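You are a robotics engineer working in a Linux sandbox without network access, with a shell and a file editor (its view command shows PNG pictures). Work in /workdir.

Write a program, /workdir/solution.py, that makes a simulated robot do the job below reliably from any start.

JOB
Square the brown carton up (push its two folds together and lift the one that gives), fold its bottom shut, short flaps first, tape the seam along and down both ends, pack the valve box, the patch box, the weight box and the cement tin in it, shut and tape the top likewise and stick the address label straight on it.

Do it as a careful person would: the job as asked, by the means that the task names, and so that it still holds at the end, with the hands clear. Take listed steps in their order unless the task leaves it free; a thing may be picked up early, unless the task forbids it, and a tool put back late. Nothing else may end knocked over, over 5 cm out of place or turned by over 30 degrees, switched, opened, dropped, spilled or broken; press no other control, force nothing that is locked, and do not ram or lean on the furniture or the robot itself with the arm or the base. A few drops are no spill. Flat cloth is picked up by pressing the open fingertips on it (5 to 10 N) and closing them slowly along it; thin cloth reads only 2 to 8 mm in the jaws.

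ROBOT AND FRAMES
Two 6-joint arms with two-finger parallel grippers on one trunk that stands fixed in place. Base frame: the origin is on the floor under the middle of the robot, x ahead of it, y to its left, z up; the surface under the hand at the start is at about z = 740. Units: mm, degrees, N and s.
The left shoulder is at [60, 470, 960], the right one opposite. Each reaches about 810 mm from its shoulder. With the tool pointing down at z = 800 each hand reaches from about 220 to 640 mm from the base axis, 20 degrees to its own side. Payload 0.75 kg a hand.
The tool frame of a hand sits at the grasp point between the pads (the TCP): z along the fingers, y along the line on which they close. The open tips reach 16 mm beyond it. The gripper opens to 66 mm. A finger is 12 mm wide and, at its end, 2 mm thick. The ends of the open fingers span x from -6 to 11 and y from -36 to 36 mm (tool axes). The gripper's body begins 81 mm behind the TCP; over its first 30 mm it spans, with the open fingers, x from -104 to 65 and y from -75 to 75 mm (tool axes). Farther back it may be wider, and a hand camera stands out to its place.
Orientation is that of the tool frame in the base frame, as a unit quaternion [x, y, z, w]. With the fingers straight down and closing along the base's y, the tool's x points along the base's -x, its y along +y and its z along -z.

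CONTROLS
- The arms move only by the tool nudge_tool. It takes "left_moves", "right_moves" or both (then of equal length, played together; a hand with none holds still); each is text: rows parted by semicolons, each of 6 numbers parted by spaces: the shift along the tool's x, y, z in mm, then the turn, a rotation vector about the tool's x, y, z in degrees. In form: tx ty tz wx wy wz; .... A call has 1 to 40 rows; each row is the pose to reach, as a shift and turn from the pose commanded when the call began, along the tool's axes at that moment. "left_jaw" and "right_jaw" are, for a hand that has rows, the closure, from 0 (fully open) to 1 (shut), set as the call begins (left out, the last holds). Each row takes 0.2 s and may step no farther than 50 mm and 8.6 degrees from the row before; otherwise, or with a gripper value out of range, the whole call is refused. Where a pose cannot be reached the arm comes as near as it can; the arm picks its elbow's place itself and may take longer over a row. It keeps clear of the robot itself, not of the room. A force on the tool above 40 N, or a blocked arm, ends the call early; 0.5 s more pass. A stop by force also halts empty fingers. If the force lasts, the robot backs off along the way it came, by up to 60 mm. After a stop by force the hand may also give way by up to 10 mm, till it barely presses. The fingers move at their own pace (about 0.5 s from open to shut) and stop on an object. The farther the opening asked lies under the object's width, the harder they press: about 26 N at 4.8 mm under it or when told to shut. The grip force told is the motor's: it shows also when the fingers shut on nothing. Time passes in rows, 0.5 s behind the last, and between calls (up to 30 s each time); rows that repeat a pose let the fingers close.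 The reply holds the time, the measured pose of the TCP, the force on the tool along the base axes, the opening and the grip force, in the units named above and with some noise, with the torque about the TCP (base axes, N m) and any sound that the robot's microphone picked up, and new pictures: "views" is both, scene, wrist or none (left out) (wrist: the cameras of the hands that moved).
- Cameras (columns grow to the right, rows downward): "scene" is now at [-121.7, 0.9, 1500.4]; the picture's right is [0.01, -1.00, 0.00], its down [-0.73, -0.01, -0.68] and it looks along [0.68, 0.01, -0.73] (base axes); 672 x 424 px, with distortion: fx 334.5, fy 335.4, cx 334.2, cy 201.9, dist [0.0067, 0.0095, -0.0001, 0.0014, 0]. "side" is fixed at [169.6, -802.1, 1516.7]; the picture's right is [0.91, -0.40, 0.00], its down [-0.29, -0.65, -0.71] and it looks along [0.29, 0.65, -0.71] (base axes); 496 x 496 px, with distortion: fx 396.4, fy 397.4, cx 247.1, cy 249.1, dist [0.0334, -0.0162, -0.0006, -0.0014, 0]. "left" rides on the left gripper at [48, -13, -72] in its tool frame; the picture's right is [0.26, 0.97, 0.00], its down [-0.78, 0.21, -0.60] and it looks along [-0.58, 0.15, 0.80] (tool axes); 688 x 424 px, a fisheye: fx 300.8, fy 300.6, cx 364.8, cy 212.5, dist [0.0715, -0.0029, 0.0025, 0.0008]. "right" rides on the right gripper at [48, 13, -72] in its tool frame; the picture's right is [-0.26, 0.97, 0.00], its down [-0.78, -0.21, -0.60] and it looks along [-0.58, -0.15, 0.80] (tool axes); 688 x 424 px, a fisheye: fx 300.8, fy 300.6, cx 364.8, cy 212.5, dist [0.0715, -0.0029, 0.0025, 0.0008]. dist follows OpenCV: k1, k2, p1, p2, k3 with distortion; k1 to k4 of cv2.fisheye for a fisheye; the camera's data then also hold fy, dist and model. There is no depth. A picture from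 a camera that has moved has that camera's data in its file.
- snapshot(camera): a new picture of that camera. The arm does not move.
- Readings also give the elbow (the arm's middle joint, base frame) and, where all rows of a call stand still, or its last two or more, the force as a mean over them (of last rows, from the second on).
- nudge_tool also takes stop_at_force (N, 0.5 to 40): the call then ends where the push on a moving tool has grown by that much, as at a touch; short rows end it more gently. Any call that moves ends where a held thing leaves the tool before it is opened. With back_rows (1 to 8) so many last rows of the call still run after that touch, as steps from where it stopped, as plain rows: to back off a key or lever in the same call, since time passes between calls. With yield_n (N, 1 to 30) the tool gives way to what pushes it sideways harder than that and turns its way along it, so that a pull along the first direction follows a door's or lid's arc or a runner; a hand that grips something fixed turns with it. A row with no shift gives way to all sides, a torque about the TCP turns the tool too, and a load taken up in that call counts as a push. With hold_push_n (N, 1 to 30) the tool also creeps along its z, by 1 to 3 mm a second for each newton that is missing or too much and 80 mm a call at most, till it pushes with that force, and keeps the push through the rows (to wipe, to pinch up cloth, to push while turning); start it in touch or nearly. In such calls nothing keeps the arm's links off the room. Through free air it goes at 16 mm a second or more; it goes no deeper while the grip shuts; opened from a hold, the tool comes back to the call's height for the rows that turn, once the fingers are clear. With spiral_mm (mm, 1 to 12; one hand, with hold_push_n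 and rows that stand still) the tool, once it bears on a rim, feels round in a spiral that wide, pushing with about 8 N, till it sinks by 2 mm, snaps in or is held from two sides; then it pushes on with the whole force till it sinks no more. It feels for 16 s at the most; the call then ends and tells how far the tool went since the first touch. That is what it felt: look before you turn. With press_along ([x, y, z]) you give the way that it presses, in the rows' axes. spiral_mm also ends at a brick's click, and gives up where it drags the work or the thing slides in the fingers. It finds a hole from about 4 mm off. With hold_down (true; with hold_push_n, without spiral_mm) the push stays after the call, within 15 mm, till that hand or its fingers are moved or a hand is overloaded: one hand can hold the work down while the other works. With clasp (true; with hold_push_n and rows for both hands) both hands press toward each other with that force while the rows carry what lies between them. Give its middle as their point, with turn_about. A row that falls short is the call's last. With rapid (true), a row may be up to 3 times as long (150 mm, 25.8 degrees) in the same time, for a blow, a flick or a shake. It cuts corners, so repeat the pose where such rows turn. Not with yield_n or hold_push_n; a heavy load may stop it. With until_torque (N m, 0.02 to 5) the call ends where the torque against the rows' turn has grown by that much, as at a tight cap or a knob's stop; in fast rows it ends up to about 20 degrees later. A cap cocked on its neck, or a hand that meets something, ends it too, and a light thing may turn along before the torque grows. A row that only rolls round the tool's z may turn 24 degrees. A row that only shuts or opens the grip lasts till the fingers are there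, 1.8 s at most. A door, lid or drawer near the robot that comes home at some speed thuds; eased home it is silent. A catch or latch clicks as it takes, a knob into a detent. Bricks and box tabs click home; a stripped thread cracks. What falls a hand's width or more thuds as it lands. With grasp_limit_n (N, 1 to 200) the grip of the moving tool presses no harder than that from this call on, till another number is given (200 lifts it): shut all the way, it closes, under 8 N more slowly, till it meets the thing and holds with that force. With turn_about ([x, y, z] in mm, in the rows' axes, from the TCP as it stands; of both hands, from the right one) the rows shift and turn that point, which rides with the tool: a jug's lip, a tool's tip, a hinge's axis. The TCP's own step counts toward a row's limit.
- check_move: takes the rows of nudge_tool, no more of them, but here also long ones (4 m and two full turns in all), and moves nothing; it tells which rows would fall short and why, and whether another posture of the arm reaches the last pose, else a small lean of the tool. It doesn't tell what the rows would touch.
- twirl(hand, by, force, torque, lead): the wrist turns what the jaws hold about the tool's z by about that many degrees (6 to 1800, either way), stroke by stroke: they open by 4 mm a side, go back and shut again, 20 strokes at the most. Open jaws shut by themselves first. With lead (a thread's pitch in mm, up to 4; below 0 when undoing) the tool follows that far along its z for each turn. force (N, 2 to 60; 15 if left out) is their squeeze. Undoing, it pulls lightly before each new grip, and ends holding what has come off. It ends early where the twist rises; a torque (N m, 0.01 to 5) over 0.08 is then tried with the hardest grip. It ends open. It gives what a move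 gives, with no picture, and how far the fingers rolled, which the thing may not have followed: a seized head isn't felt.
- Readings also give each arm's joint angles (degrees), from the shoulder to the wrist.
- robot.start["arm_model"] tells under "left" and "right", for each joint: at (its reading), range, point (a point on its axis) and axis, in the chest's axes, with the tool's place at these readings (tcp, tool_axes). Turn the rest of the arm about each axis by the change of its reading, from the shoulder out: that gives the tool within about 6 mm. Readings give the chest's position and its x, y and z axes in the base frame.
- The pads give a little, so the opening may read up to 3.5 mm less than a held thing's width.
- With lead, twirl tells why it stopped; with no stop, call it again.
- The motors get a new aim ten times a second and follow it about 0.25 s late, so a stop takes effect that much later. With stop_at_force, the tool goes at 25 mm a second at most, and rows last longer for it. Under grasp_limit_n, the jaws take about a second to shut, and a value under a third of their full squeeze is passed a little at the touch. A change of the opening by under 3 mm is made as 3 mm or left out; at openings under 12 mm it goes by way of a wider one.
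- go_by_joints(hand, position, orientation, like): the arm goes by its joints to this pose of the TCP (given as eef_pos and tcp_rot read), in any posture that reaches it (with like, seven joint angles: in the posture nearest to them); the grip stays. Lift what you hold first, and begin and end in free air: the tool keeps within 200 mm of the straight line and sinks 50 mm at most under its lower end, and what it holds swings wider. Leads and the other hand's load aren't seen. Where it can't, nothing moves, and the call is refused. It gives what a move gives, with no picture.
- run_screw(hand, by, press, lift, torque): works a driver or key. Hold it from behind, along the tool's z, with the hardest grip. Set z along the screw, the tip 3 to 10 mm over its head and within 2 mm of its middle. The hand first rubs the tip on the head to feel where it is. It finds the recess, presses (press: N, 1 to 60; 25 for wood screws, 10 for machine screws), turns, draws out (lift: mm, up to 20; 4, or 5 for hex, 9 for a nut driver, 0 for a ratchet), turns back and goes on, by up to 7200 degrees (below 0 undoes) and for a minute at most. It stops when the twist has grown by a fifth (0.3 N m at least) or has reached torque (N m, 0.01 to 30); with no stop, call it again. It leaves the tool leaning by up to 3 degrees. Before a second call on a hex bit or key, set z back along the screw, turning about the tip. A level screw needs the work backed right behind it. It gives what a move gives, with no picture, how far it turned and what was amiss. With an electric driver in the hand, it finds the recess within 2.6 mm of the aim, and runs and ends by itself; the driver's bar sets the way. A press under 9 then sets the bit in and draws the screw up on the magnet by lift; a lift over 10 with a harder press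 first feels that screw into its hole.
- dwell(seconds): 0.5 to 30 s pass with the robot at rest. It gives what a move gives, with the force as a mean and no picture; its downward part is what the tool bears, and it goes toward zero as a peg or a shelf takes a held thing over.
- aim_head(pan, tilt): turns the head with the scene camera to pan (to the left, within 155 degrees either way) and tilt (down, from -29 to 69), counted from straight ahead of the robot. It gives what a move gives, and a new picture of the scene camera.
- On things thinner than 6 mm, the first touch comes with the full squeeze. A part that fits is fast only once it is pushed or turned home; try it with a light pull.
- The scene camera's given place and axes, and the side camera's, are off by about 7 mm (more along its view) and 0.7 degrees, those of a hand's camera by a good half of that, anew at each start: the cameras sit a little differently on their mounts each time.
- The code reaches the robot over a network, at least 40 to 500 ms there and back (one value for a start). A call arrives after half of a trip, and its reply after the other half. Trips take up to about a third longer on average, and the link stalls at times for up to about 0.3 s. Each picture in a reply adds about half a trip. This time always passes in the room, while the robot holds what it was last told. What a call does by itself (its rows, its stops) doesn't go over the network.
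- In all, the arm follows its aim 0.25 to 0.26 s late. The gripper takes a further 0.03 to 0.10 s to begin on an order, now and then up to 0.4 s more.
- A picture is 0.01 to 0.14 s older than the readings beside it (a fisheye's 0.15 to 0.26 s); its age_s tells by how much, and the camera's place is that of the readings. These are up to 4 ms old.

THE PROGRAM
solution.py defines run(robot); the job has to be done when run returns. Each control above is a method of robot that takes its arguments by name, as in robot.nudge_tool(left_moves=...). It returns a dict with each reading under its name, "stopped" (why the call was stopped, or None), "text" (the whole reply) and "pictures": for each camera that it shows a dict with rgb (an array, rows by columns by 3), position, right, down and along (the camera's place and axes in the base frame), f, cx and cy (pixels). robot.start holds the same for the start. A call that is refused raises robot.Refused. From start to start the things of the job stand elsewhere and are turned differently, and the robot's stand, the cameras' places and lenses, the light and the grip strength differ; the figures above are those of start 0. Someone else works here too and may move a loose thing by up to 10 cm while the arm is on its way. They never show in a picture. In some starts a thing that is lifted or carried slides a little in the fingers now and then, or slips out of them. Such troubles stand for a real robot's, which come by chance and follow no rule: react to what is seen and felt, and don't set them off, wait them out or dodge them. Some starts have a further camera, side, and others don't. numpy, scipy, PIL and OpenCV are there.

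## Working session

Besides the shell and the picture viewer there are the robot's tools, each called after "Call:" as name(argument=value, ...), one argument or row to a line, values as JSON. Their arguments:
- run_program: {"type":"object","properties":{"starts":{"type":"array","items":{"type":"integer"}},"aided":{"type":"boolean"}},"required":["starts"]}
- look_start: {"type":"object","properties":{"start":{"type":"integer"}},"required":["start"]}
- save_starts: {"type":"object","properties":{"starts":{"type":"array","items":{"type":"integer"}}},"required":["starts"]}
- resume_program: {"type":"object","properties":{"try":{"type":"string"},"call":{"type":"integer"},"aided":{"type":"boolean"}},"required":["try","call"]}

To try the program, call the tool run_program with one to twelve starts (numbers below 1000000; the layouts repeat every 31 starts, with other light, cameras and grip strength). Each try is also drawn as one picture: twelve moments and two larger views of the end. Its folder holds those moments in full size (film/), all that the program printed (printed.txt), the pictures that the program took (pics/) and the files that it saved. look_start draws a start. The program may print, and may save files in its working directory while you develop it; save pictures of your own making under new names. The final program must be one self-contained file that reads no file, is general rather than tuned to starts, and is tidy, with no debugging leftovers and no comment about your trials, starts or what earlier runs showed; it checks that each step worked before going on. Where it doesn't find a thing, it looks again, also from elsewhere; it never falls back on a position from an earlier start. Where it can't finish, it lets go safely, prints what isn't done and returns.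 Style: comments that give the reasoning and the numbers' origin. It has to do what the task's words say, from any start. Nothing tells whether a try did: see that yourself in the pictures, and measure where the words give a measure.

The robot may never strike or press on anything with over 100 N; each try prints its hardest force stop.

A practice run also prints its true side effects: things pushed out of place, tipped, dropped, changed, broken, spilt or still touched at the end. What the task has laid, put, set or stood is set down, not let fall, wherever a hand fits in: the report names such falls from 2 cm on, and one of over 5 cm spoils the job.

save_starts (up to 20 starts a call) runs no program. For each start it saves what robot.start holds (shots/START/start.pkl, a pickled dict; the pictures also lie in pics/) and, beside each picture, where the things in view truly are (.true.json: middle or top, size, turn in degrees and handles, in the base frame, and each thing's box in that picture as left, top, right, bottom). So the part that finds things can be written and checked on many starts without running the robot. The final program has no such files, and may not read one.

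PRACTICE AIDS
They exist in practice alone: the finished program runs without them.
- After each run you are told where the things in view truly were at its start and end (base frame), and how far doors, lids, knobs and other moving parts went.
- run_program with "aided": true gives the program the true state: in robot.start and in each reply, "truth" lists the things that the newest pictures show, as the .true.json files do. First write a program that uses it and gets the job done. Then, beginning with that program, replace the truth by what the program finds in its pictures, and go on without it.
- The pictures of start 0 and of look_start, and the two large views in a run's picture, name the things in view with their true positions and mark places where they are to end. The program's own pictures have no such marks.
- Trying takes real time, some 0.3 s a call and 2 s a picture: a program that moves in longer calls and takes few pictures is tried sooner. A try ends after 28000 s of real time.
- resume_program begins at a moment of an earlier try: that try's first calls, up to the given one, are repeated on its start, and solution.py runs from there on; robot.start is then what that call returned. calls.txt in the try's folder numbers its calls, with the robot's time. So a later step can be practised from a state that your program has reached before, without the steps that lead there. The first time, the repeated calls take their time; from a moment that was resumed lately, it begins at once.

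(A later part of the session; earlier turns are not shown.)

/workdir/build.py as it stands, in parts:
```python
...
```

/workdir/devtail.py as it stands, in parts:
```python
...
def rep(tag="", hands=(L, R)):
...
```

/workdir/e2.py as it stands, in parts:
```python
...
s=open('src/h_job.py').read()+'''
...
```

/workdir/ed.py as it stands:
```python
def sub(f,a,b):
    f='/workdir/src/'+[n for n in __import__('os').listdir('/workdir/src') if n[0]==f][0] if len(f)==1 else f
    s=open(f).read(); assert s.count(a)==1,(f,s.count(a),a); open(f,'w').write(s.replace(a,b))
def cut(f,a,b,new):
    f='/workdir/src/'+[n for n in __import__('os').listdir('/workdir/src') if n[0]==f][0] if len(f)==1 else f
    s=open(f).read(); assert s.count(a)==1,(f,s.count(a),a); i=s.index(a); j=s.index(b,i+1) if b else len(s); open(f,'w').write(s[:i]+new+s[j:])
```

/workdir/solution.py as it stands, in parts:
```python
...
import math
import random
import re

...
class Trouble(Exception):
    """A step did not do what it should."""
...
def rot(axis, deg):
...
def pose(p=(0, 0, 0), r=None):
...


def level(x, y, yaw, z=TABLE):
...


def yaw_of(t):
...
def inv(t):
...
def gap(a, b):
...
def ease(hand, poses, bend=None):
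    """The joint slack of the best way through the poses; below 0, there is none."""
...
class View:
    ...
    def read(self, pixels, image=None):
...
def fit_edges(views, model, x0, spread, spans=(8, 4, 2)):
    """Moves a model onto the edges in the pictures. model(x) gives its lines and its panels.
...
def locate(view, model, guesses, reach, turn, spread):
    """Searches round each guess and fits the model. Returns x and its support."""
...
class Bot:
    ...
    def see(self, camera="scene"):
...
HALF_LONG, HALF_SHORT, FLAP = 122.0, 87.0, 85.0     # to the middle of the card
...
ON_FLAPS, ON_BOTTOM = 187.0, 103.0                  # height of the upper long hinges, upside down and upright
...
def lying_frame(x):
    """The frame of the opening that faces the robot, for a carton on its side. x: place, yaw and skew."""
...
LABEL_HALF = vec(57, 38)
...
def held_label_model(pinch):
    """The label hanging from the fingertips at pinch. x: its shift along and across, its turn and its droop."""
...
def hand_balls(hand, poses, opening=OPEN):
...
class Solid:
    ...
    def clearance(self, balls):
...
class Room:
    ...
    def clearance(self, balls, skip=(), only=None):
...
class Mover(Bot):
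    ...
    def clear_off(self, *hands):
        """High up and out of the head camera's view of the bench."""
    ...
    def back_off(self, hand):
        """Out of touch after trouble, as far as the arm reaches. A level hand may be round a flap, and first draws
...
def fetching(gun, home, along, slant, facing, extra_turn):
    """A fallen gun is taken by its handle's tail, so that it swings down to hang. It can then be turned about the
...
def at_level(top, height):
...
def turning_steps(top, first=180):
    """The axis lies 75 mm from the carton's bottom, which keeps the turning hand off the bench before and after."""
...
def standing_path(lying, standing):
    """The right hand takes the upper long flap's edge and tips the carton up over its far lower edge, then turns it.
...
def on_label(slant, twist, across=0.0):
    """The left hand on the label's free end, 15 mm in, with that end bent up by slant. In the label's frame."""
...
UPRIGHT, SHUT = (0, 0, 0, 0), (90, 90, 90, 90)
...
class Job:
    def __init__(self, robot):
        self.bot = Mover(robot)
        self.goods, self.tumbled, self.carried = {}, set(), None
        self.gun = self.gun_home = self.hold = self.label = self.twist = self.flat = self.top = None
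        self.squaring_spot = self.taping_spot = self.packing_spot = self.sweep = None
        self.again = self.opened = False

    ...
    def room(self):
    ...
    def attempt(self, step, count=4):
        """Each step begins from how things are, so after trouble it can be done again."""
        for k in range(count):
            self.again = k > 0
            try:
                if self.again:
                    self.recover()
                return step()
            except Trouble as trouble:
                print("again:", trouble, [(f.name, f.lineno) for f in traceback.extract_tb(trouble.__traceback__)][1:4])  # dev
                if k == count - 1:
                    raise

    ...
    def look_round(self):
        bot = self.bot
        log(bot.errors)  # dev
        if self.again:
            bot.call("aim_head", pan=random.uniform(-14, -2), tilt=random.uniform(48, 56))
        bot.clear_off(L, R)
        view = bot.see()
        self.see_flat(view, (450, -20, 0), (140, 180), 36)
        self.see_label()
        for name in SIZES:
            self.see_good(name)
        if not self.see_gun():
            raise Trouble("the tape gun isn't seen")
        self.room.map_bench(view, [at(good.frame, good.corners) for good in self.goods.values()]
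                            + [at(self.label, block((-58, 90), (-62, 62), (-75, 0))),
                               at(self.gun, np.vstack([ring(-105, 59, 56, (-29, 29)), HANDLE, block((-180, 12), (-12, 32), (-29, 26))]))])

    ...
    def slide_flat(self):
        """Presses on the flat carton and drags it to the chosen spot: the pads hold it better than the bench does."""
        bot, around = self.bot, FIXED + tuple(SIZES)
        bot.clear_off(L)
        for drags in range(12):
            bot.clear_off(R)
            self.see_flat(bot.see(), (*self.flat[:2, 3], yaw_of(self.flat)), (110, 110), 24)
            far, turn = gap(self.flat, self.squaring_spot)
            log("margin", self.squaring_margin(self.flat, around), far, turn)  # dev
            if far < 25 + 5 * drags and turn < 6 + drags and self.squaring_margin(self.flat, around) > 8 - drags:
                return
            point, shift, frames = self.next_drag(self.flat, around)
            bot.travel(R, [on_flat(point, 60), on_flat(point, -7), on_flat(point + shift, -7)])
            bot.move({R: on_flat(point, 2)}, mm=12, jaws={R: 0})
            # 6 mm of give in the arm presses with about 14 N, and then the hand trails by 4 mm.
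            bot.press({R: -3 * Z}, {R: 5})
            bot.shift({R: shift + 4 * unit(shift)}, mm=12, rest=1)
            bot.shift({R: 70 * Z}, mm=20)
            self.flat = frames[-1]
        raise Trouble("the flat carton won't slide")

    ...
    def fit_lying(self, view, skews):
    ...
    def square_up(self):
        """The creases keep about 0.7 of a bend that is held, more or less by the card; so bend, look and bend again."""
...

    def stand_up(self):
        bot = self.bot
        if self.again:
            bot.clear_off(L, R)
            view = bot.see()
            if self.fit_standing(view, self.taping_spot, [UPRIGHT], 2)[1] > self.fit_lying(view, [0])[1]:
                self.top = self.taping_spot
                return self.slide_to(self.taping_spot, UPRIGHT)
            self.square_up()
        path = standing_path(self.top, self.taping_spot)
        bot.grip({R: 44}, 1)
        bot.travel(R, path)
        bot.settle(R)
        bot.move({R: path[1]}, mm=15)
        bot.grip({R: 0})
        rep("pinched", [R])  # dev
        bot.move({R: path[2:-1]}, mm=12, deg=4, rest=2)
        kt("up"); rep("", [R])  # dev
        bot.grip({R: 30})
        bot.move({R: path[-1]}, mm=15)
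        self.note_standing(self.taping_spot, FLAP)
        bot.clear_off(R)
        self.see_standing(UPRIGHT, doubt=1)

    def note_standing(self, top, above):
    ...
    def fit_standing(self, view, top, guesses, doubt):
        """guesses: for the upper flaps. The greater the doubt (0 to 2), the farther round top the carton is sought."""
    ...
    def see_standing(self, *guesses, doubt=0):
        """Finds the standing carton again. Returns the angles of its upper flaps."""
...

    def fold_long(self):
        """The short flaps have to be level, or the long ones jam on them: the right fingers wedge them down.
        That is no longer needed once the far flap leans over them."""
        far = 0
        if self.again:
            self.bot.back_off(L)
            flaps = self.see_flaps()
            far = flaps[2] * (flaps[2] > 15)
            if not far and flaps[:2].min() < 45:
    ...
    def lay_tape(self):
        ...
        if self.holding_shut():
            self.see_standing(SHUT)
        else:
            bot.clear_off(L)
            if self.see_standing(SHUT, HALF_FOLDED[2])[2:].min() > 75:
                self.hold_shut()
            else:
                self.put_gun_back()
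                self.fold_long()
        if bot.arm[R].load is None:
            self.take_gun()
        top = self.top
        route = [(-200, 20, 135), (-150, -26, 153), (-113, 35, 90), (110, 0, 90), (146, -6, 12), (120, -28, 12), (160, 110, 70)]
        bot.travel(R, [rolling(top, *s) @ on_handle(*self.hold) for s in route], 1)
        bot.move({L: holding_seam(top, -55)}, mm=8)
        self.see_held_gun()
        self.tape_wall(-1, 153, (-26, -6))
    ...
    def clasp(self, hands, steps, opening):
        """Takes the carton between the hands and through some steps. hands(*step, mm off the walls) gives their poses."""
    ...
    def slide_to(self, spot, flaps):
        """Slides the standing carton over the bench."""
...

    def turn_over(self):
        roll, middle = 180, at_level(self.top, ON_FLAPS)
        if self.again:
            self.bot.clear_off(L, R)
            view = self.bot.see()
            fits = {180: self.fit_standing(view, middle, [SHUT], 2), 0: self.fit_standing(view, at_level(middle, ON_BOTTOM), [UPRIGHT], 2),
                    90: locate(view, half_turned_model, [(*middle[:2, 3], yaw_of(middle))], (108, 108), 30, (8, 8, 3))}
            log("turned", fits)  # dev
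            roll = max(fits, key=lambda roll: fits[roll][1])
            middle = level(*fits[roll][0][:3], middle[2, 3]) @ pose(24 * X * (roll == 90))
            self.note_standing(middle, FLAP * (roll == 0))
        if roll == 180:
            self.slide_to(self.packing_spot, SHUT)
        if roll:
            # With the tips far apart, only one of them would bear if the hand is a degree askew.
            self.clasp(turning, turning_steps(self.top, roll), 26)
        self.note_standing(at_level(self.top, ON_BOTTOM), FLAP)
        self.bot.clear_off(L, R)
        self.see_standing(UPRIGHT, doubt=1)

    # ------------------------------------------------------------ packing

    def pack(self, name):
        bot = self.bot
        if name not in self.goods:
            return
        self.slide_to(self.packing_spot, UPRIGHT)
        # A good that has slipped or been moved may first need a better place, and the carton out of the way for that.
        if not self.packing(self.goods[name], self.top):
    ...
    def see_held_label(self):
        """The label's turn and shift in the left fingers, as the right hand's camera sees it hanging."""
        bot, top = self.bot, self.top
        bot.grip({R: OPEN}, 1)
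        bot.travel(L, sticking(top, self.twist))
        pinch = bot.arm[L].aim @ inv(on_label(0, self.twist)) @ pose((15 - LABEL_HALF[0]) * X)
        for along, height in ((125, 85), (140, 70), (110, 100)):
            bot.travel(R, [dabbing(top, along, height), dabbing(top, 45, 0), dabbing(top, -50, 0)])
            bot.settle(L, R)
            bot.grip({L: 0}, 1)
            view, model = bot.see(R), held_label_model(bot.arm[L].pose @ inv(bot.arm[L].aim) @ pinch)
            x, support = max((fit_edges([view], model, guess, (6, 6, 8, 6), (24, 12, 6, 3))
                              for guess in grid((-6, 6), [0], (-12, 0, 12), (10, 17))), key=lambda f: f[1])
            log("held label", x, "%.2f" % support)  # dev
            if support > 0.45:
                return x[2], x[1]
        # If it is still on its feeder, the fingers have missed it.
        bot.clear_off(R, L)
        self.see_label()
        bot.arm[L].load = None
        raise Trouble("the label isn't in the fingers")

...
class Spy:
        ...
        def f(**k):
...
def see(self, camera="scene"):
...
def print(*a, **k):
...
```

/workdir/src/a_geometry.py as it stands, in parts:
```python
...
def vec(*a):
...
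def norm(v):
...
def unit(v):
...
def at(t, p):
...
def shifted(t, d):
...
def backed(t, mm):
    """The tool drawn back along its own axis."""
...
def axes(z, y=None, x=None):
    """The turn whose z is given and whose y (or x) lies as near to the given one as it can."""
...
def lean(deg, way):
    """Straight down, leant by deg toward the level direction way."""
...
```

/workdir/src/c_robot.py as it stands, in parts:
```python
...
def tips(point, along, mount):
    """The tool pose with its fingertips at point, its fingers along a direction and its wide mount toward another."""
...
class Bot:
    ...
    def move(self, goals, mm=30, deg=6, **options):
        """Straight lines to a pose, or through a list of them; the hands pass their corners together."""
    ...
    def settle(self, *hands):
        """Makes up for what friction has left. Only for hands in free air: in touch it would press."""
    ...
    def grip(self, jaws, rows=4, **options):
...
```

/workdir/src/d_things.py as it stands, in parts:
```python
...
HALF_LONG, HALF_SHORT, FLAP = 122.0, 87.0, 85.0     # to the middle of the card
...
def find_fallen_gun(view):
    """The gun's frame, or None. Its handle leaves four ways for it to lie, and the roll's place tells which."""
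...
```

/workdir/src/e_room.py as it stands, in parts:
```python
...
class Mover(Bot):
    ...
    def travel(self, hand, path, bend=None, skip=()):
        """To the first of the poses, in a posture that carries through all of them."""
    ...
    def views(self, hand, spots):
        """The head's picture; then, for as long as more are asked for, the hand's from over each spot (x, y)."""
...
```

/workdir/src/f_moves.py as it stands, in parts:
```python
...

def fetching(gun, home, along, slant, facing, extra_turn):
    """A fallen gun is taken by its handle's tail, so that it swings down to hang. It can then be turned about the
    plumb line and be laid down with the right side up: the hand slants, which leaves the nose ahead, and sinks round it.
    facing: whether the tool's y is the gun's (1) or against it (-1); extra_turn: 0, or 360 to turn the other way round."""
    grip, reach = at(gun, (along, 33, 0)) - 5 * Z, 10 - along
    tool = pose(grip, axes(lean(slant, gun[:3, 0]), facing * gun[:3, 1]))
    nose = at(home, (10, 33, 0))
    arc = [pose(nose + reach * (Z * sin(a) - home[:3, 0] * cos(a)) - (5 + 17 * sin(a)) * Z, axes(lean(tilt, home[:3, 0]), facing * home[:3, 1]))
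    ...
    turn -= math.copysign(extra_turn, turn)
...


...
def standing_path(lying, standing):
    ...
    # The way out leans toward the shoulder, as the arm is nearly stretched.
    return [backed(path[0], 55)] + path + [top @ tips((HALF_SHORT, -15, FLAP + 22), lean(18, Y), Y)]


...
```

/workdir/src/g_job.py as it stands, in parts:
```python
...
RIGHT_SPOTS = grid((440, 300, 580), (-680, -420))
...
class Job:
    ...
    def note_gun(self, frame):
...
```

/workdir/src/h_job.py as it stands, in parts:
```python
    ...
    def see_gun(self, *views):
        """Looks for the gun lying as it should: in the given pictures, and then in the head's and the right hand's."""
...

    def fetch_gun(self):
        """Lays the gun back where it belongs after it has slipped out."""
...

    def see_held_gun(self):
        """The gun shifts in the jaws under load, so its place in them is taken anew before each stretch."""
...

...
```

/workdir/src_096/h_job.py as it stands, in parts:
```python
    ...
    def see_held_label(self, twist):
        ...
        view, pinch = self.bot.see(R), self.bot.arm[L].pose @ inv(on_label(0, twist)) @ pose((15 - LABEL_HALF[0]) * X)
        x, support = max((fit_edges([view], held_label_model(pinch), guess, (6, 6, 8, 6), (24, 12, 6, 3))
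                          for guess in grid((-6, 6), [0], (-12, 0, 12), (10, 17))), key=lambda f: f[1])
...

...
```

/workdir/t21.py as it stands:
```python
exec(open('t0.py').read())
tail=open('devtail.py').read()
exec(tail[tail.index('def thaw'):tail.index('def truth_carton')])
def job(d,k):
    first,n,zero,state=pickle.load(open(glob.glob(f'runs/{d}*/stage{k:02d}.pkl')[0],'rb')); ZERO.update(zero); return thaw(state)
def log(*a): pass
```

```bash
cd /workdir && cat > e3.py <<'E'
from ed import *
sub('a','import random\n','')
sub('g','pan=random.uniform(-14, -2), tilt=random.uniform(48, 56))','pan=-8 + 6 * (-1) ** self.again, tilt=46 + 3 * self.again)')
sub('g','self.again = self.opened = False','self.again, self.opened = 0, False')
sub('g','self.again = k > 0','self.again = k')
cut('g','    def stand_up','        path = standing_path(self.top','''    def stands(self):
        self.bot.clear_off(L, R)
        view = self.bot.see()
        standing, lying = self.fit_standing(view, self.taping_spot, [UPRIGHT], 2)[1], self.fit_lying(view, [0])[1]
        log("stands %.2f lies %.2f" % (standing, lying))  # dev
        return standing > lying

    def stand_up(self):
        if not (self.again and self.stands()):
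            if self.again:
                self.square_up()
            self.tip_up()
            if not self.stands():
                raise Trouble("the carton has fallen back")
        self.top = self.taping_spot
        self.see_standing(UPRIGHT, doubt=1)
        far, turn = gap(self.top, self.taping_spot)
        if far > 30 or turn > 10:
            self.slide_to(self.taping_spot, UPRIGHT)

    def tip_up(self):
        bot = self.bot
''')
sub('g','''        bot.clear_off(R)
        self.see_standing(UPRIGHT, doubt=1)
''','')
sub('g','def fold_long(self):','def fold_long(self, begun=False):')
sub('g','''        if self.again:
            self.bot.back_off(L)''','''        if begun or self.again:
            self.bot.back_off(L)''')
sub('h','self.fold_long()','self.fold_long(begun=True)')
cut('h','    def turn_over','    # ------------------------------------------------------------ packing','''    def see_roll(self):
        """By how many degrees the taped carton is still to be turned over."""
        self.bot.clear_off(L, R)
        view, down, up = self.bot.see(), at_level(self.top, ON_FLAPS), at_level(self.top, ON_BOTTOM)
        fits = {180: self.fit_standing(view, down, [SHUT], 2), 0: self.fit_standing(view, up, [UPRIGHT], 2),
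                90: locate(view, half_turned_model, [(*up[:2, 3], yaw_of(up))], (108, 108), 30, (8, 8, 3))}
        log("turned", {k: (f[0][:3], round(f[1], 2)) for k, f in fits.items()})  # dev
        roll = max(fits, key=lambda roll: fits[roll][1])
        self.note_standing(level(*fits[roll][0][:3], (down if roll else up)[2, 3]) @ pose(24 * X * (roll == 90)), FLAP * (roll == 0))
        return roll

    def turn_over(self):
        roll = self.see_roll() if self.again else 180
        if roll == 180:
            self.slide_to(self.packing_spot, SHUT)
        if roll:
            # With the tips far apart, only one of them would bear if the hand is a degree askew.
            self.clasp(turning, turning_steps(self.top, roll), 26)
            if self.see_roll():
                raise Trouble("the carton hasn't turned over")

''')
sub('h','''        pinch = bot.arm[L].aim @ inv(on_label(0, self.twist)) @ pose((15 - LABEL_HALF[0]) * X)
''','')
sub('h','''            view, model = bot.see(R), held_label_model(bot.arm[L].pose @ inv(bot.arm[L].aim) @ pinch)
''','''            view, pinch = bot.see(R), bot.arm[L].pose @ inv(on_label(0, self.twist)) @ pose((15 - LABEL_HALF[0]) * X)
''')
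sub('h','fit_edges([view], model, guess, (6, 6, 8, 6)','fit_edges([view], held_label_model(pinch), guess, (6, 6, 8, 6)')
E
python3 e3.py; cat > lint.py <<'E'
# undefined globals, unknown self.attributes and unused top-level names of solution.py
import ast,builtins,re,symtable
src=open('solution.py').read(); t=ast.parse(src); top=symtable.symtable(src,'s','exec')
known={s.get_name() for s in top.get_symbols() if s.is_assigned() or s.is_imported() or s.is_namespace()}|set(dir(builtins))|{'JOB','experiment'}
def walk(s):
    for y in s.get_symbols():
        if y.is_global() and y.is_referenced() and y.get_name() not in known: print('undefined',y.get_name(),'in',s.get_name())
        if s.get_type()=='function' and y.is_local() and y.is_assigned() and not y.is_referenced() and y.get_name()!='_' and not y.is_parameter() and not any(y.get_name() in [z.get_name() for z in c.get_symbols() if z.is_free()] for c in s.get_children()): print('unused local',y.get_name(),s.get_name())
    for c in s.get_children(): walk(c)
walk(top)
attrs={n.attr for n in ast.walk(t) if isinstance(n,ast.Attribute) and isinstance(n.ctx,ast.Store)}|{n.name for n in ast.walk(t) if isinstance(n,ast.FunctionDef)}
for n in ast.walk(t):
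    if isinstance(n,ast.Attribute) and ((isinstance(n.value,ast.Name) and n.value.id in('self','bot','arm','good')) or (isinstance(n.value,ast.Attribute) and n.value.attr in('bot','room'))) and n.attr not in attrs: print('no attr',n.attr,n.lineno)
for name in sorted({s.get_name() for s in top.get_symbols() if s.is_assigned() or s.is_imported() or s.is_namespace()}|attrs):
    if len(re.findall(r'\b%s\b'%name,src))<2 and name not in('run',) and not name.startswith('__'): print('unused',name)
E
python3 build.py dev; python3 lint.py
cat > t27.py <<'E'
exec(open('t21.py').read())
J=job('096_start4',9); home=J.gun
ok=0
for x,y,yaw,flip in itertools.product((283,330,450),(-574,-725,-420),(41,0,-60,120),(0,1)):
    gun=level(x,y,yaw,769)@pose(r=rot(X,180*flip))@pose((141.5,-50.5,0))
    paths=[(c,fetching(gun,home,*c)) for c in itertools.product((-275,-255,-232),(0,20,-20),(1,-1),(0,360))]
    sc=[(min(ease(R,p),J.room.clearance(hand_balls(R,p,50),skip=('gun',))),c) for c,p in paths]
    b=max(sc); print((x,y,yaw,flip),round(b[0]),b[1],end=' | ')
for front in (230,260,310):
    T=level(max(378,front+95),-182,40,927); print(front,ease(R,standing_path(lying_frame((max(380,front+70),-230,0,0)),T)))
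E
python3 t27.py
```

```text
2546 lines
unused local bench colour_cast
unused local i send
unused local k move
unused local a move
unused local b move
unused local bears press
unused local hubs find_gun
unused local side model
unused local own hand_balls
unused local elbow arm_balls
unused local wrist arm_balls
unused local home views
unused local nose laying_down
unused local flat laying_down
unused local nose fetching
unused local up fetching
unused local tool sticking
unused local free sticking
unused local slant holds
unused local home bend
unused local back bend
unused local path bend
unused local home fit_lying
unused local along_top tape_is_whole
unused local down_ends tape_is_whole
unused local held clasp
unused local heading slide_to
unused local along stick_label
(283, -574, 41, 0) -3 (-232, 0, -1, 0) | (283, -574, 41, 1) -11 (-232, -20, 1, 0) | (283, -574, 0, 0) -12 (-232, 0, 1, 0) | (283, -574, 0, 1) -4 (-232, -20, 1, 360) | (283, -574, -60, 0) -15 (-232, 0, 1, 0) | (283, -574, -60, 1) 24 (-232, -20, -1, 0) | (283, -574, 120, 0) 23 (-232, 0, 1, 0) | (283, -574, 120, 1) 23 (-232, 0, 1, 0) | (283, -725, 41, 0) -3 (-232, 0, -1, 0) | (283, -725, 41, 1) -11 (-232, -20, 1, 0) | (283, -725, 0, 0) -12 (-232, 0, 1, 0) | (283, -725, 0, 1) -4 (-232, -20, 1, 360) | (283, -725, -60, 0) -15 (-232, 0, 1, 0) | (283, -725, -60, 1) 21 (-232, -20, -1, 0) | (283, -725, 120, 0) 23 (-232, 0, -1, 0) | (283, -725, 120, 1) 23 (-232, 0, 1, 0) | (283, -420, 41, 0) -3 (-232, 0, -1, 0) | (283, -420, 41, 1) -11 (-232, -20, 1, 0) | (283, -420, 0, 0) -12 (-232, 0, 1, 0) | (283, -420, 0, 1) -4 (-232, -20, 1, 0) | (283, -420, -60, 0) -15 (-232, 0, 1, 0) | (283, -420, -60, 1) 24 (-232, -20, 1, 0) | (283, -420, 120, 0) 24 (-232, 20, 1, 0) | (283, -420, 120, 1) 19 (-232, 0, 1, 0) | (330, -574,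 41, 0) 21 (-232, 0, 1, 0) | (330, -574, 41, 1) 24 (-232, -20, 1, 0) | (330, -574, 0, 0) 14 (-232, 0, -1, 0) | (330, -574, 0, 1) 21 (-232, -20, -1, 0) | (330, -574, -60, 0) 14 (-232, 0, 1, 0) | (330, -574, -60, 1) 24 (-232, -20, -1, 0) | (330, -574, 120, 0) 23 (-232, 0, 1, 0) | (330, -574, 120, 1) 23 (-232, 0, 1, 0) | (330, -725, 41, 0) 23 (-232, 0, 1, 0) | (330, -725, 41, 1) 24 (-232, -20, 1, 0) | (330, -725, 0, 0) 20 (-232, 0, -1, 0) | (330, -725, 0, 1) 24 (-232, -20, 1, 360) | (330, -725, -60, 0) 21 (-232, 0, 1, 0) | (330, -725, -60, 1) 23 (-232, 0, -1, 0) | (330, -725, 120, 0) 0 (-232, 0, -1, 0) | (330, -725, 120, 1) 13 (-232, -20, 1, 0) | (330, -420, 41, 0) 14 (-232, 0, 1, 0) | (330, -420, 41, 1) 16 (-232, -20, -1, 360) | (330, -420, 0, 0) 7 (-255, 0, -1, 360) | (330, -420, 0, 1) 21 (-232, -20, -1, 0) | (330, -420, -60, 0) 17 (-255, 0, 1, 0) | (330, -420, -60, 1) 0 (-232, -20, 1, 0) | (330, -420, 120, 0) 24 (-232, 20, 1, 0) | (330, -420, 120, 1) 23 (-232, 0, 1, 0) | (450, -574, 41, 0) 24 (-232, 20, 1, 0) | (450, -574, 41, 1) 24 (-232, -20, 1, 0) | (450, -574, 0, 0) 23 (-232, 0, 1, 0) | (450, -574, 0, 1) 23 (-232, 0, -1, 0) | (450, -574, -60, 0) 23 (-232, 0, 1, 0) | (450, -574, -60, 1) 24 (-232, -20, 1, 0) | (450, -574, 120, 0) 23 (-232, 0, 1, 0) | (450, -574, 120, 1) 24 (-255, -20, 1, 0) | (450, -725, 41, 0) 19 (-275, 20, 1, 0) | (450, -725, 41, 1) 21 (-275, -20, 1, 0) | (450, -725, 0, 0) 23 (-232, 0, 1, 0) | (450, -725, 0, 1) 23 (-232, 0, 1, 360) | (450, -725, -60, 0) 23 (-232, 0, 1, 0) | (450, -725, -60, 1) 23 (-232, 0, 1, 0) | (450, -725, 120, 0) -99 (-232, 20, 1, 360) | (450, -725, 120, 1) -28 (-232, -20, 1, 0) | (450, -420, 41, 0) 23 (-232, 0, 1, 0) | (450, -420, 41, 1) 23 (-232, 0, 1, 0) | (450, -420, 0, 0) 23 (-232, 0, 1, 0) | (450, -420, 0, 1) 18 (-255, 0, -1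, 0) | (450, -420, -60, 0) -32 (-232, 0, 1, 0) | (450, -420, -60, 1) -16 (-232, -20, -1, 0) | (450, -420, 120, 0) 23 (-232, 0, 1, 0) | (450, -420, 120, 1) 24 (-232, -20, 1, 0) | 230 18.137416471100764
260 18.137416471100764
310 -99.0
```

```bash
cd /workdir && sed -i "/unused local/d" lint.py && cat > e4.py <<'E'
from ed import *
sub('f','tips((HALF_SHORT, -15, FLAP + 22), lean(18, Y), Y)','tips((HALF_SHORT, 0, FLAP + 22), lean(14, X), Y)')
sub('f','''def fetching(''','''def on_fallen_gun(gun, along, slant, facing):
    """facing: whether the tool's y is the gun's (1) or against it (-1)."""
    return pose(at(gun, (along, 33, 0)) - 5 * Z, axes(lean(slant, gun[:3, 0]), facing * gun[:3, 1]))


def pulling(gun, home, slant, facing):
    """Slides a fallen gun some way toward its place."""
    tool, way = on_fallen_gun(gun, -184, slant, facing), at(home, -140 * X) - at(gun, -184 * X)
    return [backed(tool, 110), tool, shifted(tool, min(100, norm(way)) * unit(way))]


def fetching(''')
cut('f','''    facing: whether the tool's y is the gun's (1) or against it (-1); extra''','    nose = at(home','''    extra_turn: 0, or 360 to turn the other way round."""
    tool, reach = on_fallen_gun(gun, along, slant, facing), 10 - along
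''')
cut('h','    def fetch_gun','    def see_held_gun','''    def fetching_way(self, gun):
        """Straight to its place if there are reach and room for that, and else part of the way."""
        def margin(path):
            return min(ease(R, path), self.room.clearance(hand_balls(R, path, 50), skip=("gun",)))

        self.note_gun(gun)
        hands = list(itertools.product((0, 20, -20), (1, -1)))
        whole = max((fetching(gun, self.gun_home, along, *hand, extra) for along in (-270, -252, -234) for hand in hands for extra in (0, 360)),
                    key=lambda path: min(8, margin(path)))
        return whole if margin(whole) > 2 else max((pulling(gun, self.gun_home, *hand) for hand in hands), key=margin)

    def fetch_gun(self):
        """Makes sure that the gun lies where it belongs; it may have slipped out of the hand."""
        bot = self.bot
        for _ in range(4):
            if self.see_gun() and np.all(gap(self.gun, self.gun_home) < vec(35, 15)):
                return
            self.room.solids.pop("gun", None)
            gun = next((gun for gun in map(find_fallen_gun, bot.views(R, RIGHT_SPOTS)) if gun is not None), None)
            if gun is None:
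                break
            bot.travel(R, self.fetching_way(gun))
            bot.grip({R: 50}, 3)
            closer = find_fallen_gun(bot.see(R))
            path = self.fetching_way(gun if closer is None else closer)
            bot.travel(R, path)
            bot.settle(R)
            bot.move({R: path[1]}, mm=12)
            del self.room.solids["gun"]
            bot.grip({R: 0}, 7, grasp_limit_n=200)
            rep("tail", [R])  # dev
            if abs(bot.arm[R].width - 22) < 5:
                bot.move({R: path[2:]}, mm=12, deg=5)
            bot.grip({R: 50})
            bot.move({R: backed(bot.arm[R].aim, 90)}, mm=20)
        raise Trouble("the tape gun can't be put in its place")

''')
E
python3 e4.py; python3 build.py dev; python3 lint.py; cat > t27.py <<'E'
exec(open('t21.py').read())
for front in (230,260,310):
    T=level(max(378,front+95),-182,40,927); print(front,ease(R,standing_path(lying_frame((max(380,front+70),-230,0,0)),T)))
J=job('096_start4',9); J.gun_home=J.gun; t=time.time()
for x,y,yaw,flip in ((283,-574,41,1),(283,-574,0,0),(450,-725,120,0),(450,-420,-60,0),(450,-574,0,1)):
    p=J.fetching_way(level(x,y,yaw,769)@pose(r=rot(X,180*flip))@pose((141.5,-50.5,0))); print(len(p),ease(R,p),J.room.clearance(hand_balls(R,p,50),skip=('gun',)),time.time()-t)
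E
python3 t27.py
```

```text
2564 lines
230 30.548661024529054
260 30.548661024529054
310 20.180350682457274
3 25.953434817404116 24.828808672797265 0.38724398612976074
3 37.21384399849096 21.81156308449666 0.6802034378051758
3 17.279566511645726 -2.0517588309817754 0.9236056804656982
3 35.32355639727128 23.233760870982486 1.3040509223937988
19 13.013641076736377 45.23280449304491 1.6546354293823242
```

Call:
run_program(
  starts=[1,2,4,8,13,17],
  aided=true,
)

```text
start 1: the program ran to its end; ended at 87 s after 32 calls; force stops 0; side effects: none; picture: runs/098_start1/film.png
truly, at the start (base frame, mm): brown carton middle [442.0, -192.0, 742.0], turned -75.0 degrees; valve box middle [317.0, 270.0, 761.0], turned -166.0 degrees; brown carton inside top [399.0, -203.0, 828.0], turned -75.0 degrees; patch box middle [435.0, 121.0, 756.0], turned 165.0 degrees; weight box middle [407.0, 224.0, 757.0], turned -89.0 degrees; cement tin middle [361.0, 26.0, 766.0], turned -94.0 degrees; address label middle [566.0, 149.0, 815.0], turned -59.0 degrees; brown carton left bottom flap middle [346.0, -181.0, 749.0], turned to 0.0 degrees (shut 90.0, open 0.0); brown carton left wall middle [433.0, -158.0, 749.0], turned to 2.0 degrees (shut 90.0, open 0.0); brown carton front bottom flap middle [352.0, -216.0, 742.0], turned to 0.0 degrees (shut 90.0, open 0.0); brown carton left top flap middle [520.0, -134.0, 749.0], turned to 0.0 degrees (shut 90.0, open 0.0); brown carton front top flap middle [533.0, -167.0, 742.0], turned to 0.0 degrees (shut 90.0, open 0.0); brown carton back bottom flap middle [396.0, -380.0, 752.0], turned to 0.0 degrees (shut 90.0, open 0.0); brown carton back wall middle [486.0, -356.0, 752.0], turned to 178.0 degrees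 (shut 90.0, open 0.0); brown carton right bottom flap middle [408.0, -413.0, 745.0], turned to -0.0 degrees (shut 90.0, open 0.0); brown carton right wall middle [495.0, -390.0, 745.0], turned to 2.0 degrees (shut 90.0, open 0.0)
truly, at the end (base frame, mm): brown carton middle [442.0, -192.0, 742.0], turned -75.0 degrees; valve box middle [317.0, 270.0, 761.0], turned -166.0 degrees; brown carton inside top [399.0, -203.0, 828.0], turned -75.0 degrees; patch box middle [435.0, 121.0, 756.0], turned 165.0 degrees; weight box middle [407.0, 224.0, 757.0], turned -89.0 degrees; cement tin middle [361.0, 26.0, 766.0], turned -94.0 degrees; address label middle [566.0, 149.0, 815.0], turned -59.0 degrees; spare tape roll middle [470.0, 350.0, 764.0], turned -90.0 degrees; brown carton back wall middle [486.0, -356.0, 752.0], turned to 178.0 degrees (shut 90.0, open 0.0)
truly, parts that move: brown carton left bottom flap turns from 90 (shut) to 0 (open) degrees: 0 at the start, 0 to 0 on the way, 0 at the end; brown carton left wall turns from 90 (shut) to 0 (open) degrees: 2 at the start, 2 to 2 on the way, 2 at the end; brown carton front bottom flap turns from 90 (shut) to 0 (open) degrees: 0 at the start, 0 to 0 on the way, 0 at the end; brown carton left top flap turns from 90 (shut) to 0 (open) degrees: 0 at the start, 0 to 0 on the way, 0 at the end; brown carton front top flap turns from 90 (shut) to 0 (open) degrees: 0 at the start, 0 to 0 on the way, 0 at the end; brown carton back bottom flap turns from 90 (shut) to 0 (open) degrees: 0 at the start, 0 to 0 on the way, 0 at the end; brown carton back wall turns from 90 (shut) to 0 (open) degrees: 178 at the start, 178 to 178 on the way, 178 at the end; brown carton right bottom flap turns from 90 (shut) to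 0 (open) degrees: -0 at the start, -0 to -0 on the way, -0 at the end
FAILED 1 find the things TypeError("'NoneType' object is not subscriptable")

start 2: the program ran to its end; ended at 71 s after 32 calls; force stops 0; side effects: none; picture: runs/098_start2/film.png
truly, at the start (base frame, mm): valve box middle [321.0, 35.0, 761.0], turned 91.0 degrees; brown carton inside top [409.0, -172.0, 828.0], turned -82.0 degrees; patch box middle [338.0, 226.0, 756.0], turned -124.0 degrees; weight box middle [455.0, 152.0, 757.0], turned -18.0 degrees; cement tin middle [490.0, 10.0, 766.0], turned -89.0 degrees; address label middle [554.0, 140.0, 815.0], turned -92.0 degrees; brown carton front bottom flap middle [360.0, -179.0, 742.0], turned to 0.0 degrees (shut 90.0, open 0.0); brown carton back bottom flap middle [384.0, -347.0, 752.0], turned to 0.0 degrees (shut 90.0, open 0.0); brown carton left bottom flap middle [360.0, -144.0, 749.0], turned to 0.0 degrees (shut 90.0, open 0.0); brown carton back wall middle [477.0, -335.0, 752.0], turned to 178.0 degrees (shut 90.0, open 0.0); brown carton left wall middle [449.0, -132.0, 749.0], turned to 2.0 degrees (shut 90.0, open 0.0); brown carton front top flap middle [546.0, -154.0, 742.0], turned to 0.0 degrees (shut 90.0, open 0.0); brown carton back top flap middle [570.0, -322.0, 752.0], turned to 0.0 degrees (shut 90.0, open 0.0); brown carton left top flap middle [538.0, -119.0, 749.0], turned to 0.0 degrees (shut 90.0, open 0.0); red tape gun middle [432.0, -541.0, 769.0], turned 8.0 degrees; spare tape roll middle [470.0, 300.0, 764.0], turned -90.0 degrees
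truly, at the end (base frame, mm): brown carton middle [453.0, -166.0, 742.0], turned -82.0 degrees; valve box middle [321.0, 35.0, 761.0], turned 91.0 degrees; brown carton inside top [409.0, -172.0, 828.0], turned -82.0 degrees; patch box middle [338.0, 226.0, 756.0], turned -124.0 degrees; weight box middle [455.0, 152.0, 757.0], turned -18.0 degrees; cement tin middle [490.0, 10.0, 766.0], turned -89.0 degrees; address label middle [554.0, 140.0, 815.0], turned -92.0 degrees; spare tape roll middle [470.0, 300.0, 764.0], turned -90.0 degrees
truly, parts that move: brown carton front bottom flap turns from 90 (shut) to 0 (open) degrees: 0 at the start, 0 to 0 on the way, 0 at the end; brown carton back bottom flap turns from 90 (shut) to 0 (open) degrees: 0 at the start, 0 to 0 on the way, 0 at the end; brown carton left bottom flap turns from 90 (shut) to 0 (open) degrees: 0 at the start, 0 to 0 on the way, 0 at the end; brown carton back wall turns from 90 (shut) to 0 (open) degrees: 178 at the start, 178 to 178 on the way, 178 at the end; brown carton left wall turns from 90 (shut) to 0 (open) degrees: 2 at the start, 2 to 2 on the way, 2 at the end; brown carton front top flap turns from 90 (shut) to 0 (open) degrees: 0 at the start, 0 to 0 on the way, 0 at the end; brown carton back top flap turns from 90 (shut) to 0 (open) degrees: 0 at the start, 0 to 0 on the way, 0 at the end; brown carton left top flap turns from 90 (shut) to 0 (open) degrees: 0 at the start, 0 to 0 on the way, 0 at the end
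FAILED 1 find the things TypeError("'NoneType' object is not subscriptable")

start 4: the program ran to its end; ended at 80 s after 32 calls; force stops 0; side effects: none; picture: runs/098_start4/film.png
truly, at the start (base frame, mm): brown carton middle [471.0, -230.0, 742.0], turned -68.0 degrees; valve box middle [324.0, -5.0, 761.0], turned -23.0 degrees; brown carton inside top [430.0, -247.0, 828.0], turned -68.0 degrees; patch box middle [563.0, 131.0, 756.0], turned -5.0 degrees; weight box middle [349.0, 192.0, 757.0], turned 113.0 degrees; cement tin middle [453.0, 40.0, 766.0], turned 85.0 degrees; address label middle [570.0, 14.0, 815.0], turned -121.0 degrees; brown carton left bottom flap middle [375.0, -231.0, 749.0], turned to 0.0 degrees (shut 90.0, open 0.0); brown carton front bottom flap middle [384.0, -265.0, 742.0], turned to 0.0 degrees (shut 90.0, open 0.0); brown carton left wall middle [458.0, -198.0, 749.0], turned to 2.0 degrees (shut 90.0, open 0.0); brown carton left top flap middle [542.0, -164.0, 749.0], turned to 0.0 degrees (shut 90.0, open 0.0); brown carton front top flap middle [558.0, -195.0, 742.0], turned to 0.0 degrees (shut 90.0, open 0.0); brown carton back bottom flap middle [448.0, -423.0, 752.0], turned to 0.0 degrees (shut 90.0, open 0.0); brown carton back wall middle [535.0, -388.0, 752.0], turned to 178.0 degrees (shut 90.0, open 0.0); label feeder middle [592.0, 1.0, 777.0], turned -121.0 degrees; brown carton back top flap middle [622.0, -353.0, 752.0], turned to 0.0 degrees (shut 90.0, open 0.0)
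truly, at the end (base frame, mm): brown carton middle [471.0, -230.0, 742.0], turned -68.0 degrees; valve box middle [324.0, -5.0, 761.0], turned -23.0 degrees; brown carton inside top [430.0, -247.0, 828.0], turned -68.0 degrees; patch box middle [563.0, 131.0, 756.0], turned -5.0 degrees; weight box middle [349.0, 192.0, 757.0], turned 113.0 degrees; cement tin middle [453.0, 40.0, 766.0], turned 85.0 degrees; address label middle [570.0, 14.0, 815.0], turned -121.0 degrees
truly, parts that move: brown carton left bottom flap turns from 90 (shut) to 0 (open) degrees: 0 at the start, 0 to 0 on the way, 0 at the end; brown carton front bottom flap turns from 90 (shut) to 0 (open) degrees: 0 at the start, 0 to 0 on the way, 0 at the end; brown carton left wall turns from 90 (shut) to 0 (open) degrees: 2 at the start, 2 to 2 on the way, 2 at the end; brown carton left top flap turns from 90 (shut) to 0 (open) degrees: 0 at the start, 0 to 0 on the way, 0 at the end; brown carton front top flap turns from 90 (shut) to 0 (open) degrees: 0 at the start, 0 to 0 on the way, 0 at the end; brown carton back bottom flap turns from 90 (shut) to 0 (open) degrees: 0 at the start, 0 to 0 on the way, 0 at the end; brown carton back wall turns from 90 (shut) to 0 (open) degrees: 178 at the start, 178 to 178 on the way, 178 at the end; brown carton back top flap turns from 90 (shut) to 0 (open) degrees: 0 at the start, 0 to 0 on the way, 0 at the end
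FAILED 1 find the things TypeError("'NoneType' object is not subscriptable")

start 8: the program ran to its end; ended at 67 s after 32 calls; force stops 0; side effects: none; picture: runs/098_start8/film.png
truly, at the start (base frame, mm): brown carton middle [393.0, -13.0, 742.0], turned -90.0 degrees; valve box middle [305.0, 192.0, 761.0], turned -29.0 degrees; brown carton inside top [349.0, -13.0, 828.0], turned -90.0 degrees; patch box middle [346.0, 364.0, 756.0], turned -57.0 degrees; weight box middle [446.0, 322.0, 757.0], turned -13.0 degrees; cement tin middle [467.0, 173.0, 766.0], turned -117.0 degrees; address label middle [568.0, 277.0, 815.0], turned -107.0 degrees; brown carton left wall middle [394.0, 22.0, 749.0], turned to 2.0 degrees (shut 90.0, open 0.0); brown carton left bottom flap middle [304.0, 23.0, 749.0], turned to 0.0 degrees (shut 90.0, open 0.0); brown carton front bottom flap middle [300.0, -12.0, 742.0], turned to 0.0 degrees (shut 90.0, open 0.0); brown carton left top flap middle [484.0, 21.0, 749.0], turned to 0.0 degrees (shut 90.0, open 0.0); brown carton front top flap middle [487.0, -14.0, 742.0], turned to 0.0 degrees (shut 90.0, open 0.0); brown carton back wall middle [392.0, -183.0, 752.0], turned to 178.0 degrees (shut 90.0, open 0.0); brown carton back bottom flap middle [298.0, -182.0, 752.0], turned to 0.0 degrees (shut 90.0, open 0.0); spare tape roll middle [470.0, 450.0, 764.0], turned -90.0 degrees; brown carton back top flap middle [486.0, -184.0, 752.0], turned to 0.0 degrees (shut 90.0, open 0.0)
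truly, at the end (base frame, mm): brown carton middle [393.0, -13.0, 742.0], turned -90.0 degrees; valve box middle [305.0, 192.0, 761.0], turned -29.0 degrees; brown carton inside top [349.0, -13.0, 828.0], turned -90.0 degrees; patch box middle [346.0, 364.0, 756.0], turned -57.0 degrees; weight box middle [446.0, 322.0, 757.0], turned -13.0 degrees; cement tin middle [467.0, 173.0, 766.0], turned -117.0 degrees; address label middle [568.0, 277.0, 815.0], turned -107.0 degrees; red tape gun middle [493.0, -432.0, 769.0], turned 31.0 degrees; spare tape roll middle [470.0, 450.0, 764.0], turned -90.0 degrees
truly, parts that move: brown carton left wall turns from 90 (shut) to 0 (open) degrees: 2 at the start, 2 to 2 on the way, 2 at the end; brown carton left bottom flap turns from 90 (shut) to 0 (open) degrees: 0 at the start, 0 to 0 on the way, 0 at the end; brown carton front bottom flap turns from 90 (shut) to 0 (open) degrees: 0 at the start, 0 to 0 on the way, 0 at the end; brown carton left top flap turns from 90 (shut) to 0 (open) degrees: 0 at the start, 0 to 0 on the way, 0 at the end; brown carton front top flap turns from 90 (shut) to 0 (open) degrees: 0 at the start, 0 to 0 on the way, 0 at the end; brown carton back wall turns from 90 (shut) to 0 (open) degrees: 178 at the start, 178 to 178 on the way, 178 at the end; brown carton back bottom flap turns from 90 (shut) to 0 (open) degrees: 0 at the start, 0 to 0 on the way, 0 at the end; brown carton back top flap turns from 90 (shut) to 0 (open) degrees: 0 at the start, 0 to 0 on the way, 0 at the end
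FAILED 1 find the things TypeError("'NoneType' object is not subscriptable")

start 13: the program ran to its end; ended at 81 s after 32 calls; force stops 0; side effects: none; picture: runs/098_start13/film.png
truly, at the start (base frame, mm): brown carton middle [464.0, -140.0, 742.0], turned -74.0 degrees; valve box middle [385.0, 56.0, 761.0], turned 6.0 degrees; brown carton inside top [421.0, -152.0, 828.0], turned -74.0 degrees; patch box middle [348.0, 145.0, 756.0], turned -147.0 degrees; weight box middle [456.0, 179.0, 757.0], turned -136.0 degrees; cement tin middle [481.0, 59.0, 766.0], turned -95.0 degrees; address label middle [607.0, 96.0, 815.0], turned -101.0 degrees; brown carton left bottom flap middle [368.0, -131.0, 749.0], turned to 0.0 degrees (shut 90.0, open 0.0); brown carton front bottom flap middle [374.0, -166.0, 742.0], turned to 0.0 degrees (shut 90.0, open 0.0); spare tape roll middle [520.0, 300.0, 764.0], turned -90.0 degrees; brown carton left wall middle [455.0, -107.0, 749.0], turned to 2.0 degrees (shut 90.0, open 0.0); label feeder middle [632.0, 91.0, 777.0], turned -101.0 degrees; brown carton left top flap middle [542.0, -83.0, 749.0], turned to 0.0 degrees (shut 90.0, open 0.0); brown carton back bottom flap middle [419.0, -329.0, 752.0], turned to 0.0 degrees (shut 90.0, open 0.0); brown carton front top flap middle [555.0, -115.0, 742.0], turned to 0.0 degrees (shut 90.0, open 0.0); brown carton back wall middle [510.0, -304.0, 752.0], turned to 178.0 degrees (shut 90.0, open 0.0)
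truly, at the end (base frame, mm): brown carton middle [464.0, -140.0, 742.0], turned -74.0 degrees; valve box middle [385.0, 56.0, 761.0], turned 6.0 degrees; brown carton inside top [421.0, -152.0, 828.0], turned -74.0 degrees; patch box middle [348.0, 145.0, 756.0], turned -147.0 degrees; weight box middle [456.0, 179.0, 757.0], turned -136.0 degrees; cement tin middle [481.0, 59.0, 766.0], turned -95.0 degrees; address label middle [607.0, 96.0, 815.0], turned -101.0 degrees; spare tape roll middle [520.0, 300.0, 764.0], turned -90.0 degrees
truly, parts that move: brown carton left bottom flap turns from 90 (shut) to 0 (open) degrees: 0 at the start, 0 to 0 on the way, 0 at the end; brown carton front bottom flap turns from 90 (shut) to 0 (open) degrees: 0 at the start, 0 to 0 on the way, 0 at the end; brown carton left wall turns from 90 (shut) to 0 (open) degrees: 2 at the start, 2 to 2 on the way, 2 at the end; brown carton left top flap turns from 90 (shut) to 0 (open) degrees: 0 at the start, 0 to 0 on the way, 0 at the end; brown carton back bottom flap turns from 90 (shut) to 0 (open) degrees: 0 at the start, 0 to 0 on the way, 0 at the end; brown carton front top flap turns from 90 (shut) to 0 (open) degrees: 0 at the start, 0 to 0 on the way, 0 at the end; brown carton back wall turns from 90 (shut) to 0 (open) degrees: 178 at the start, 178 to 178 on the way, 178 at the end; brown carton back top flap turns from 90 (shut) to 0 (open) degrees: 0 at the start, 0 to 0 on the way, 0 at the end
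FAILED 1 find the things TypeError("'NoneType' object is not subscriptable")

start 17: the program ran to its end; ended at 71 s after 32 calls; force stops 0; side effects: none; picture: runs/098_start17/film.png
truly, at the start (base frame, mm): brown carton middle [390.0, -215.0, 742.0], turned -90.0 degrees; valve box middle [311.0, -38.0, 761.0], turned -73.0 degrees; brown carton inside top [345.0, -215.0, 828.0], turned -90.0 degrees; patch box middle [297.0, 122.0, 756.0], turned 121.0 degrees; weight box middle [468.0, 155.0, 757.0], turned -7.0 degrees; cement tin middle [388.0, -56.0, 766.0], turned -10.0 degrees; address label middle [505.0, 30.0, 815.0], turned -90.0 degrees; brown carton back wall middle [390.0, -385.0, 752.0], turned to 178.0 degrees (shut 90.0, open 0.0); brown carton back top flap middle [484.0, -385.0, 752.0], turned to 0.0 degrees (shut 90.0, open 0.0); brown carton front top flap middle [484.0, -215.0, 742.0], turned to 0.0 degrees (shut 90.0, open 0.0); brown carton left wall middle [390.0, -180.0, 749.0], turned to 2.0 degrees (shut 90.0, open 0.0); brown carton left top flap middle [480.0, -180.0, 749.0], turned to 0.0 degrees (shut 90.0, open 0.0); brown carton right wall middle [390.0, -420.0, 745.0], turned to 2.0 degrees (shut 90.0, open 0.0); label feeder middle [531.0, 30.0, 777.0], turned -90.0 degrees; brown carton right top flap middle [480.0, -420.0, 745.0], turned to -0.0 degrees (shut 90.0, open 0.0); brown carton back bottom flap middle [296.0, -385.0, 752.0], turned to 0.0 degrees (shut 90.0, open 0.0)
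truly, at the end (base frame, mm): brown carton middle [390.0, -215.0, 742.0], turned -90.0 degrees; valve box middle [311.0, -38.0, 761.0], turned -73.0 degrees; brown carton inside top [345.0, -215.0, 828.0], turned -90.0 degrees; patch box middle [297.0, 122.0, 756.0], turned 121.0 degrees; weight box middle [468.0, 155.0, 757.0], turned -7.0 degrees; cement tin middle [388.0, -56.0, 766.0], turned -10.0 degrees; address label middle [505.0, 30.0, 815.0], turned -90.0 degrees
truly, parts that move: brown carton back wall turns from 90 (shut) to 0 (open) degrees: 178 at the start, 178 to 178 on the way, 178 at the end; brown carton back top flap turns from 90 (shut) to 0 (open) degrees: 0 at the start, 0 to 0 on the way, 0 at the end; brown carton front top flap turns from 90 (shut) to 0 (open) degrees: 0 at the start, 0 to 0 on the way, 0 at the end; brown carton left wall turns from 90 (shut) to 0 (open) degrees: 2 at the start, 2 to 2 on the way, 2 at the end; brown carton left top flap turns from 90 (shut) to 0 (open) degrees: 0 at the start, 0 to 0 on the way, 0 at the end; brown carton right wall turns from 90 (shut) to 0 (open) degrees: 2 at the start, 2 to 2 on the way, 2 at the end; brown carton right top flap turns from 90 (shut) to 0 (open) degrees: -0 at the start, -0 to -0 on the way, -0 at the end; brown carton back bottom flap turns from 90 (shut) to 0 (open) degrees: 0 at the start, 0 to 0 on the way, 0 at the end
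FAILED 1 find the things TypeError("'NoneType' object is not subscriptable")
```

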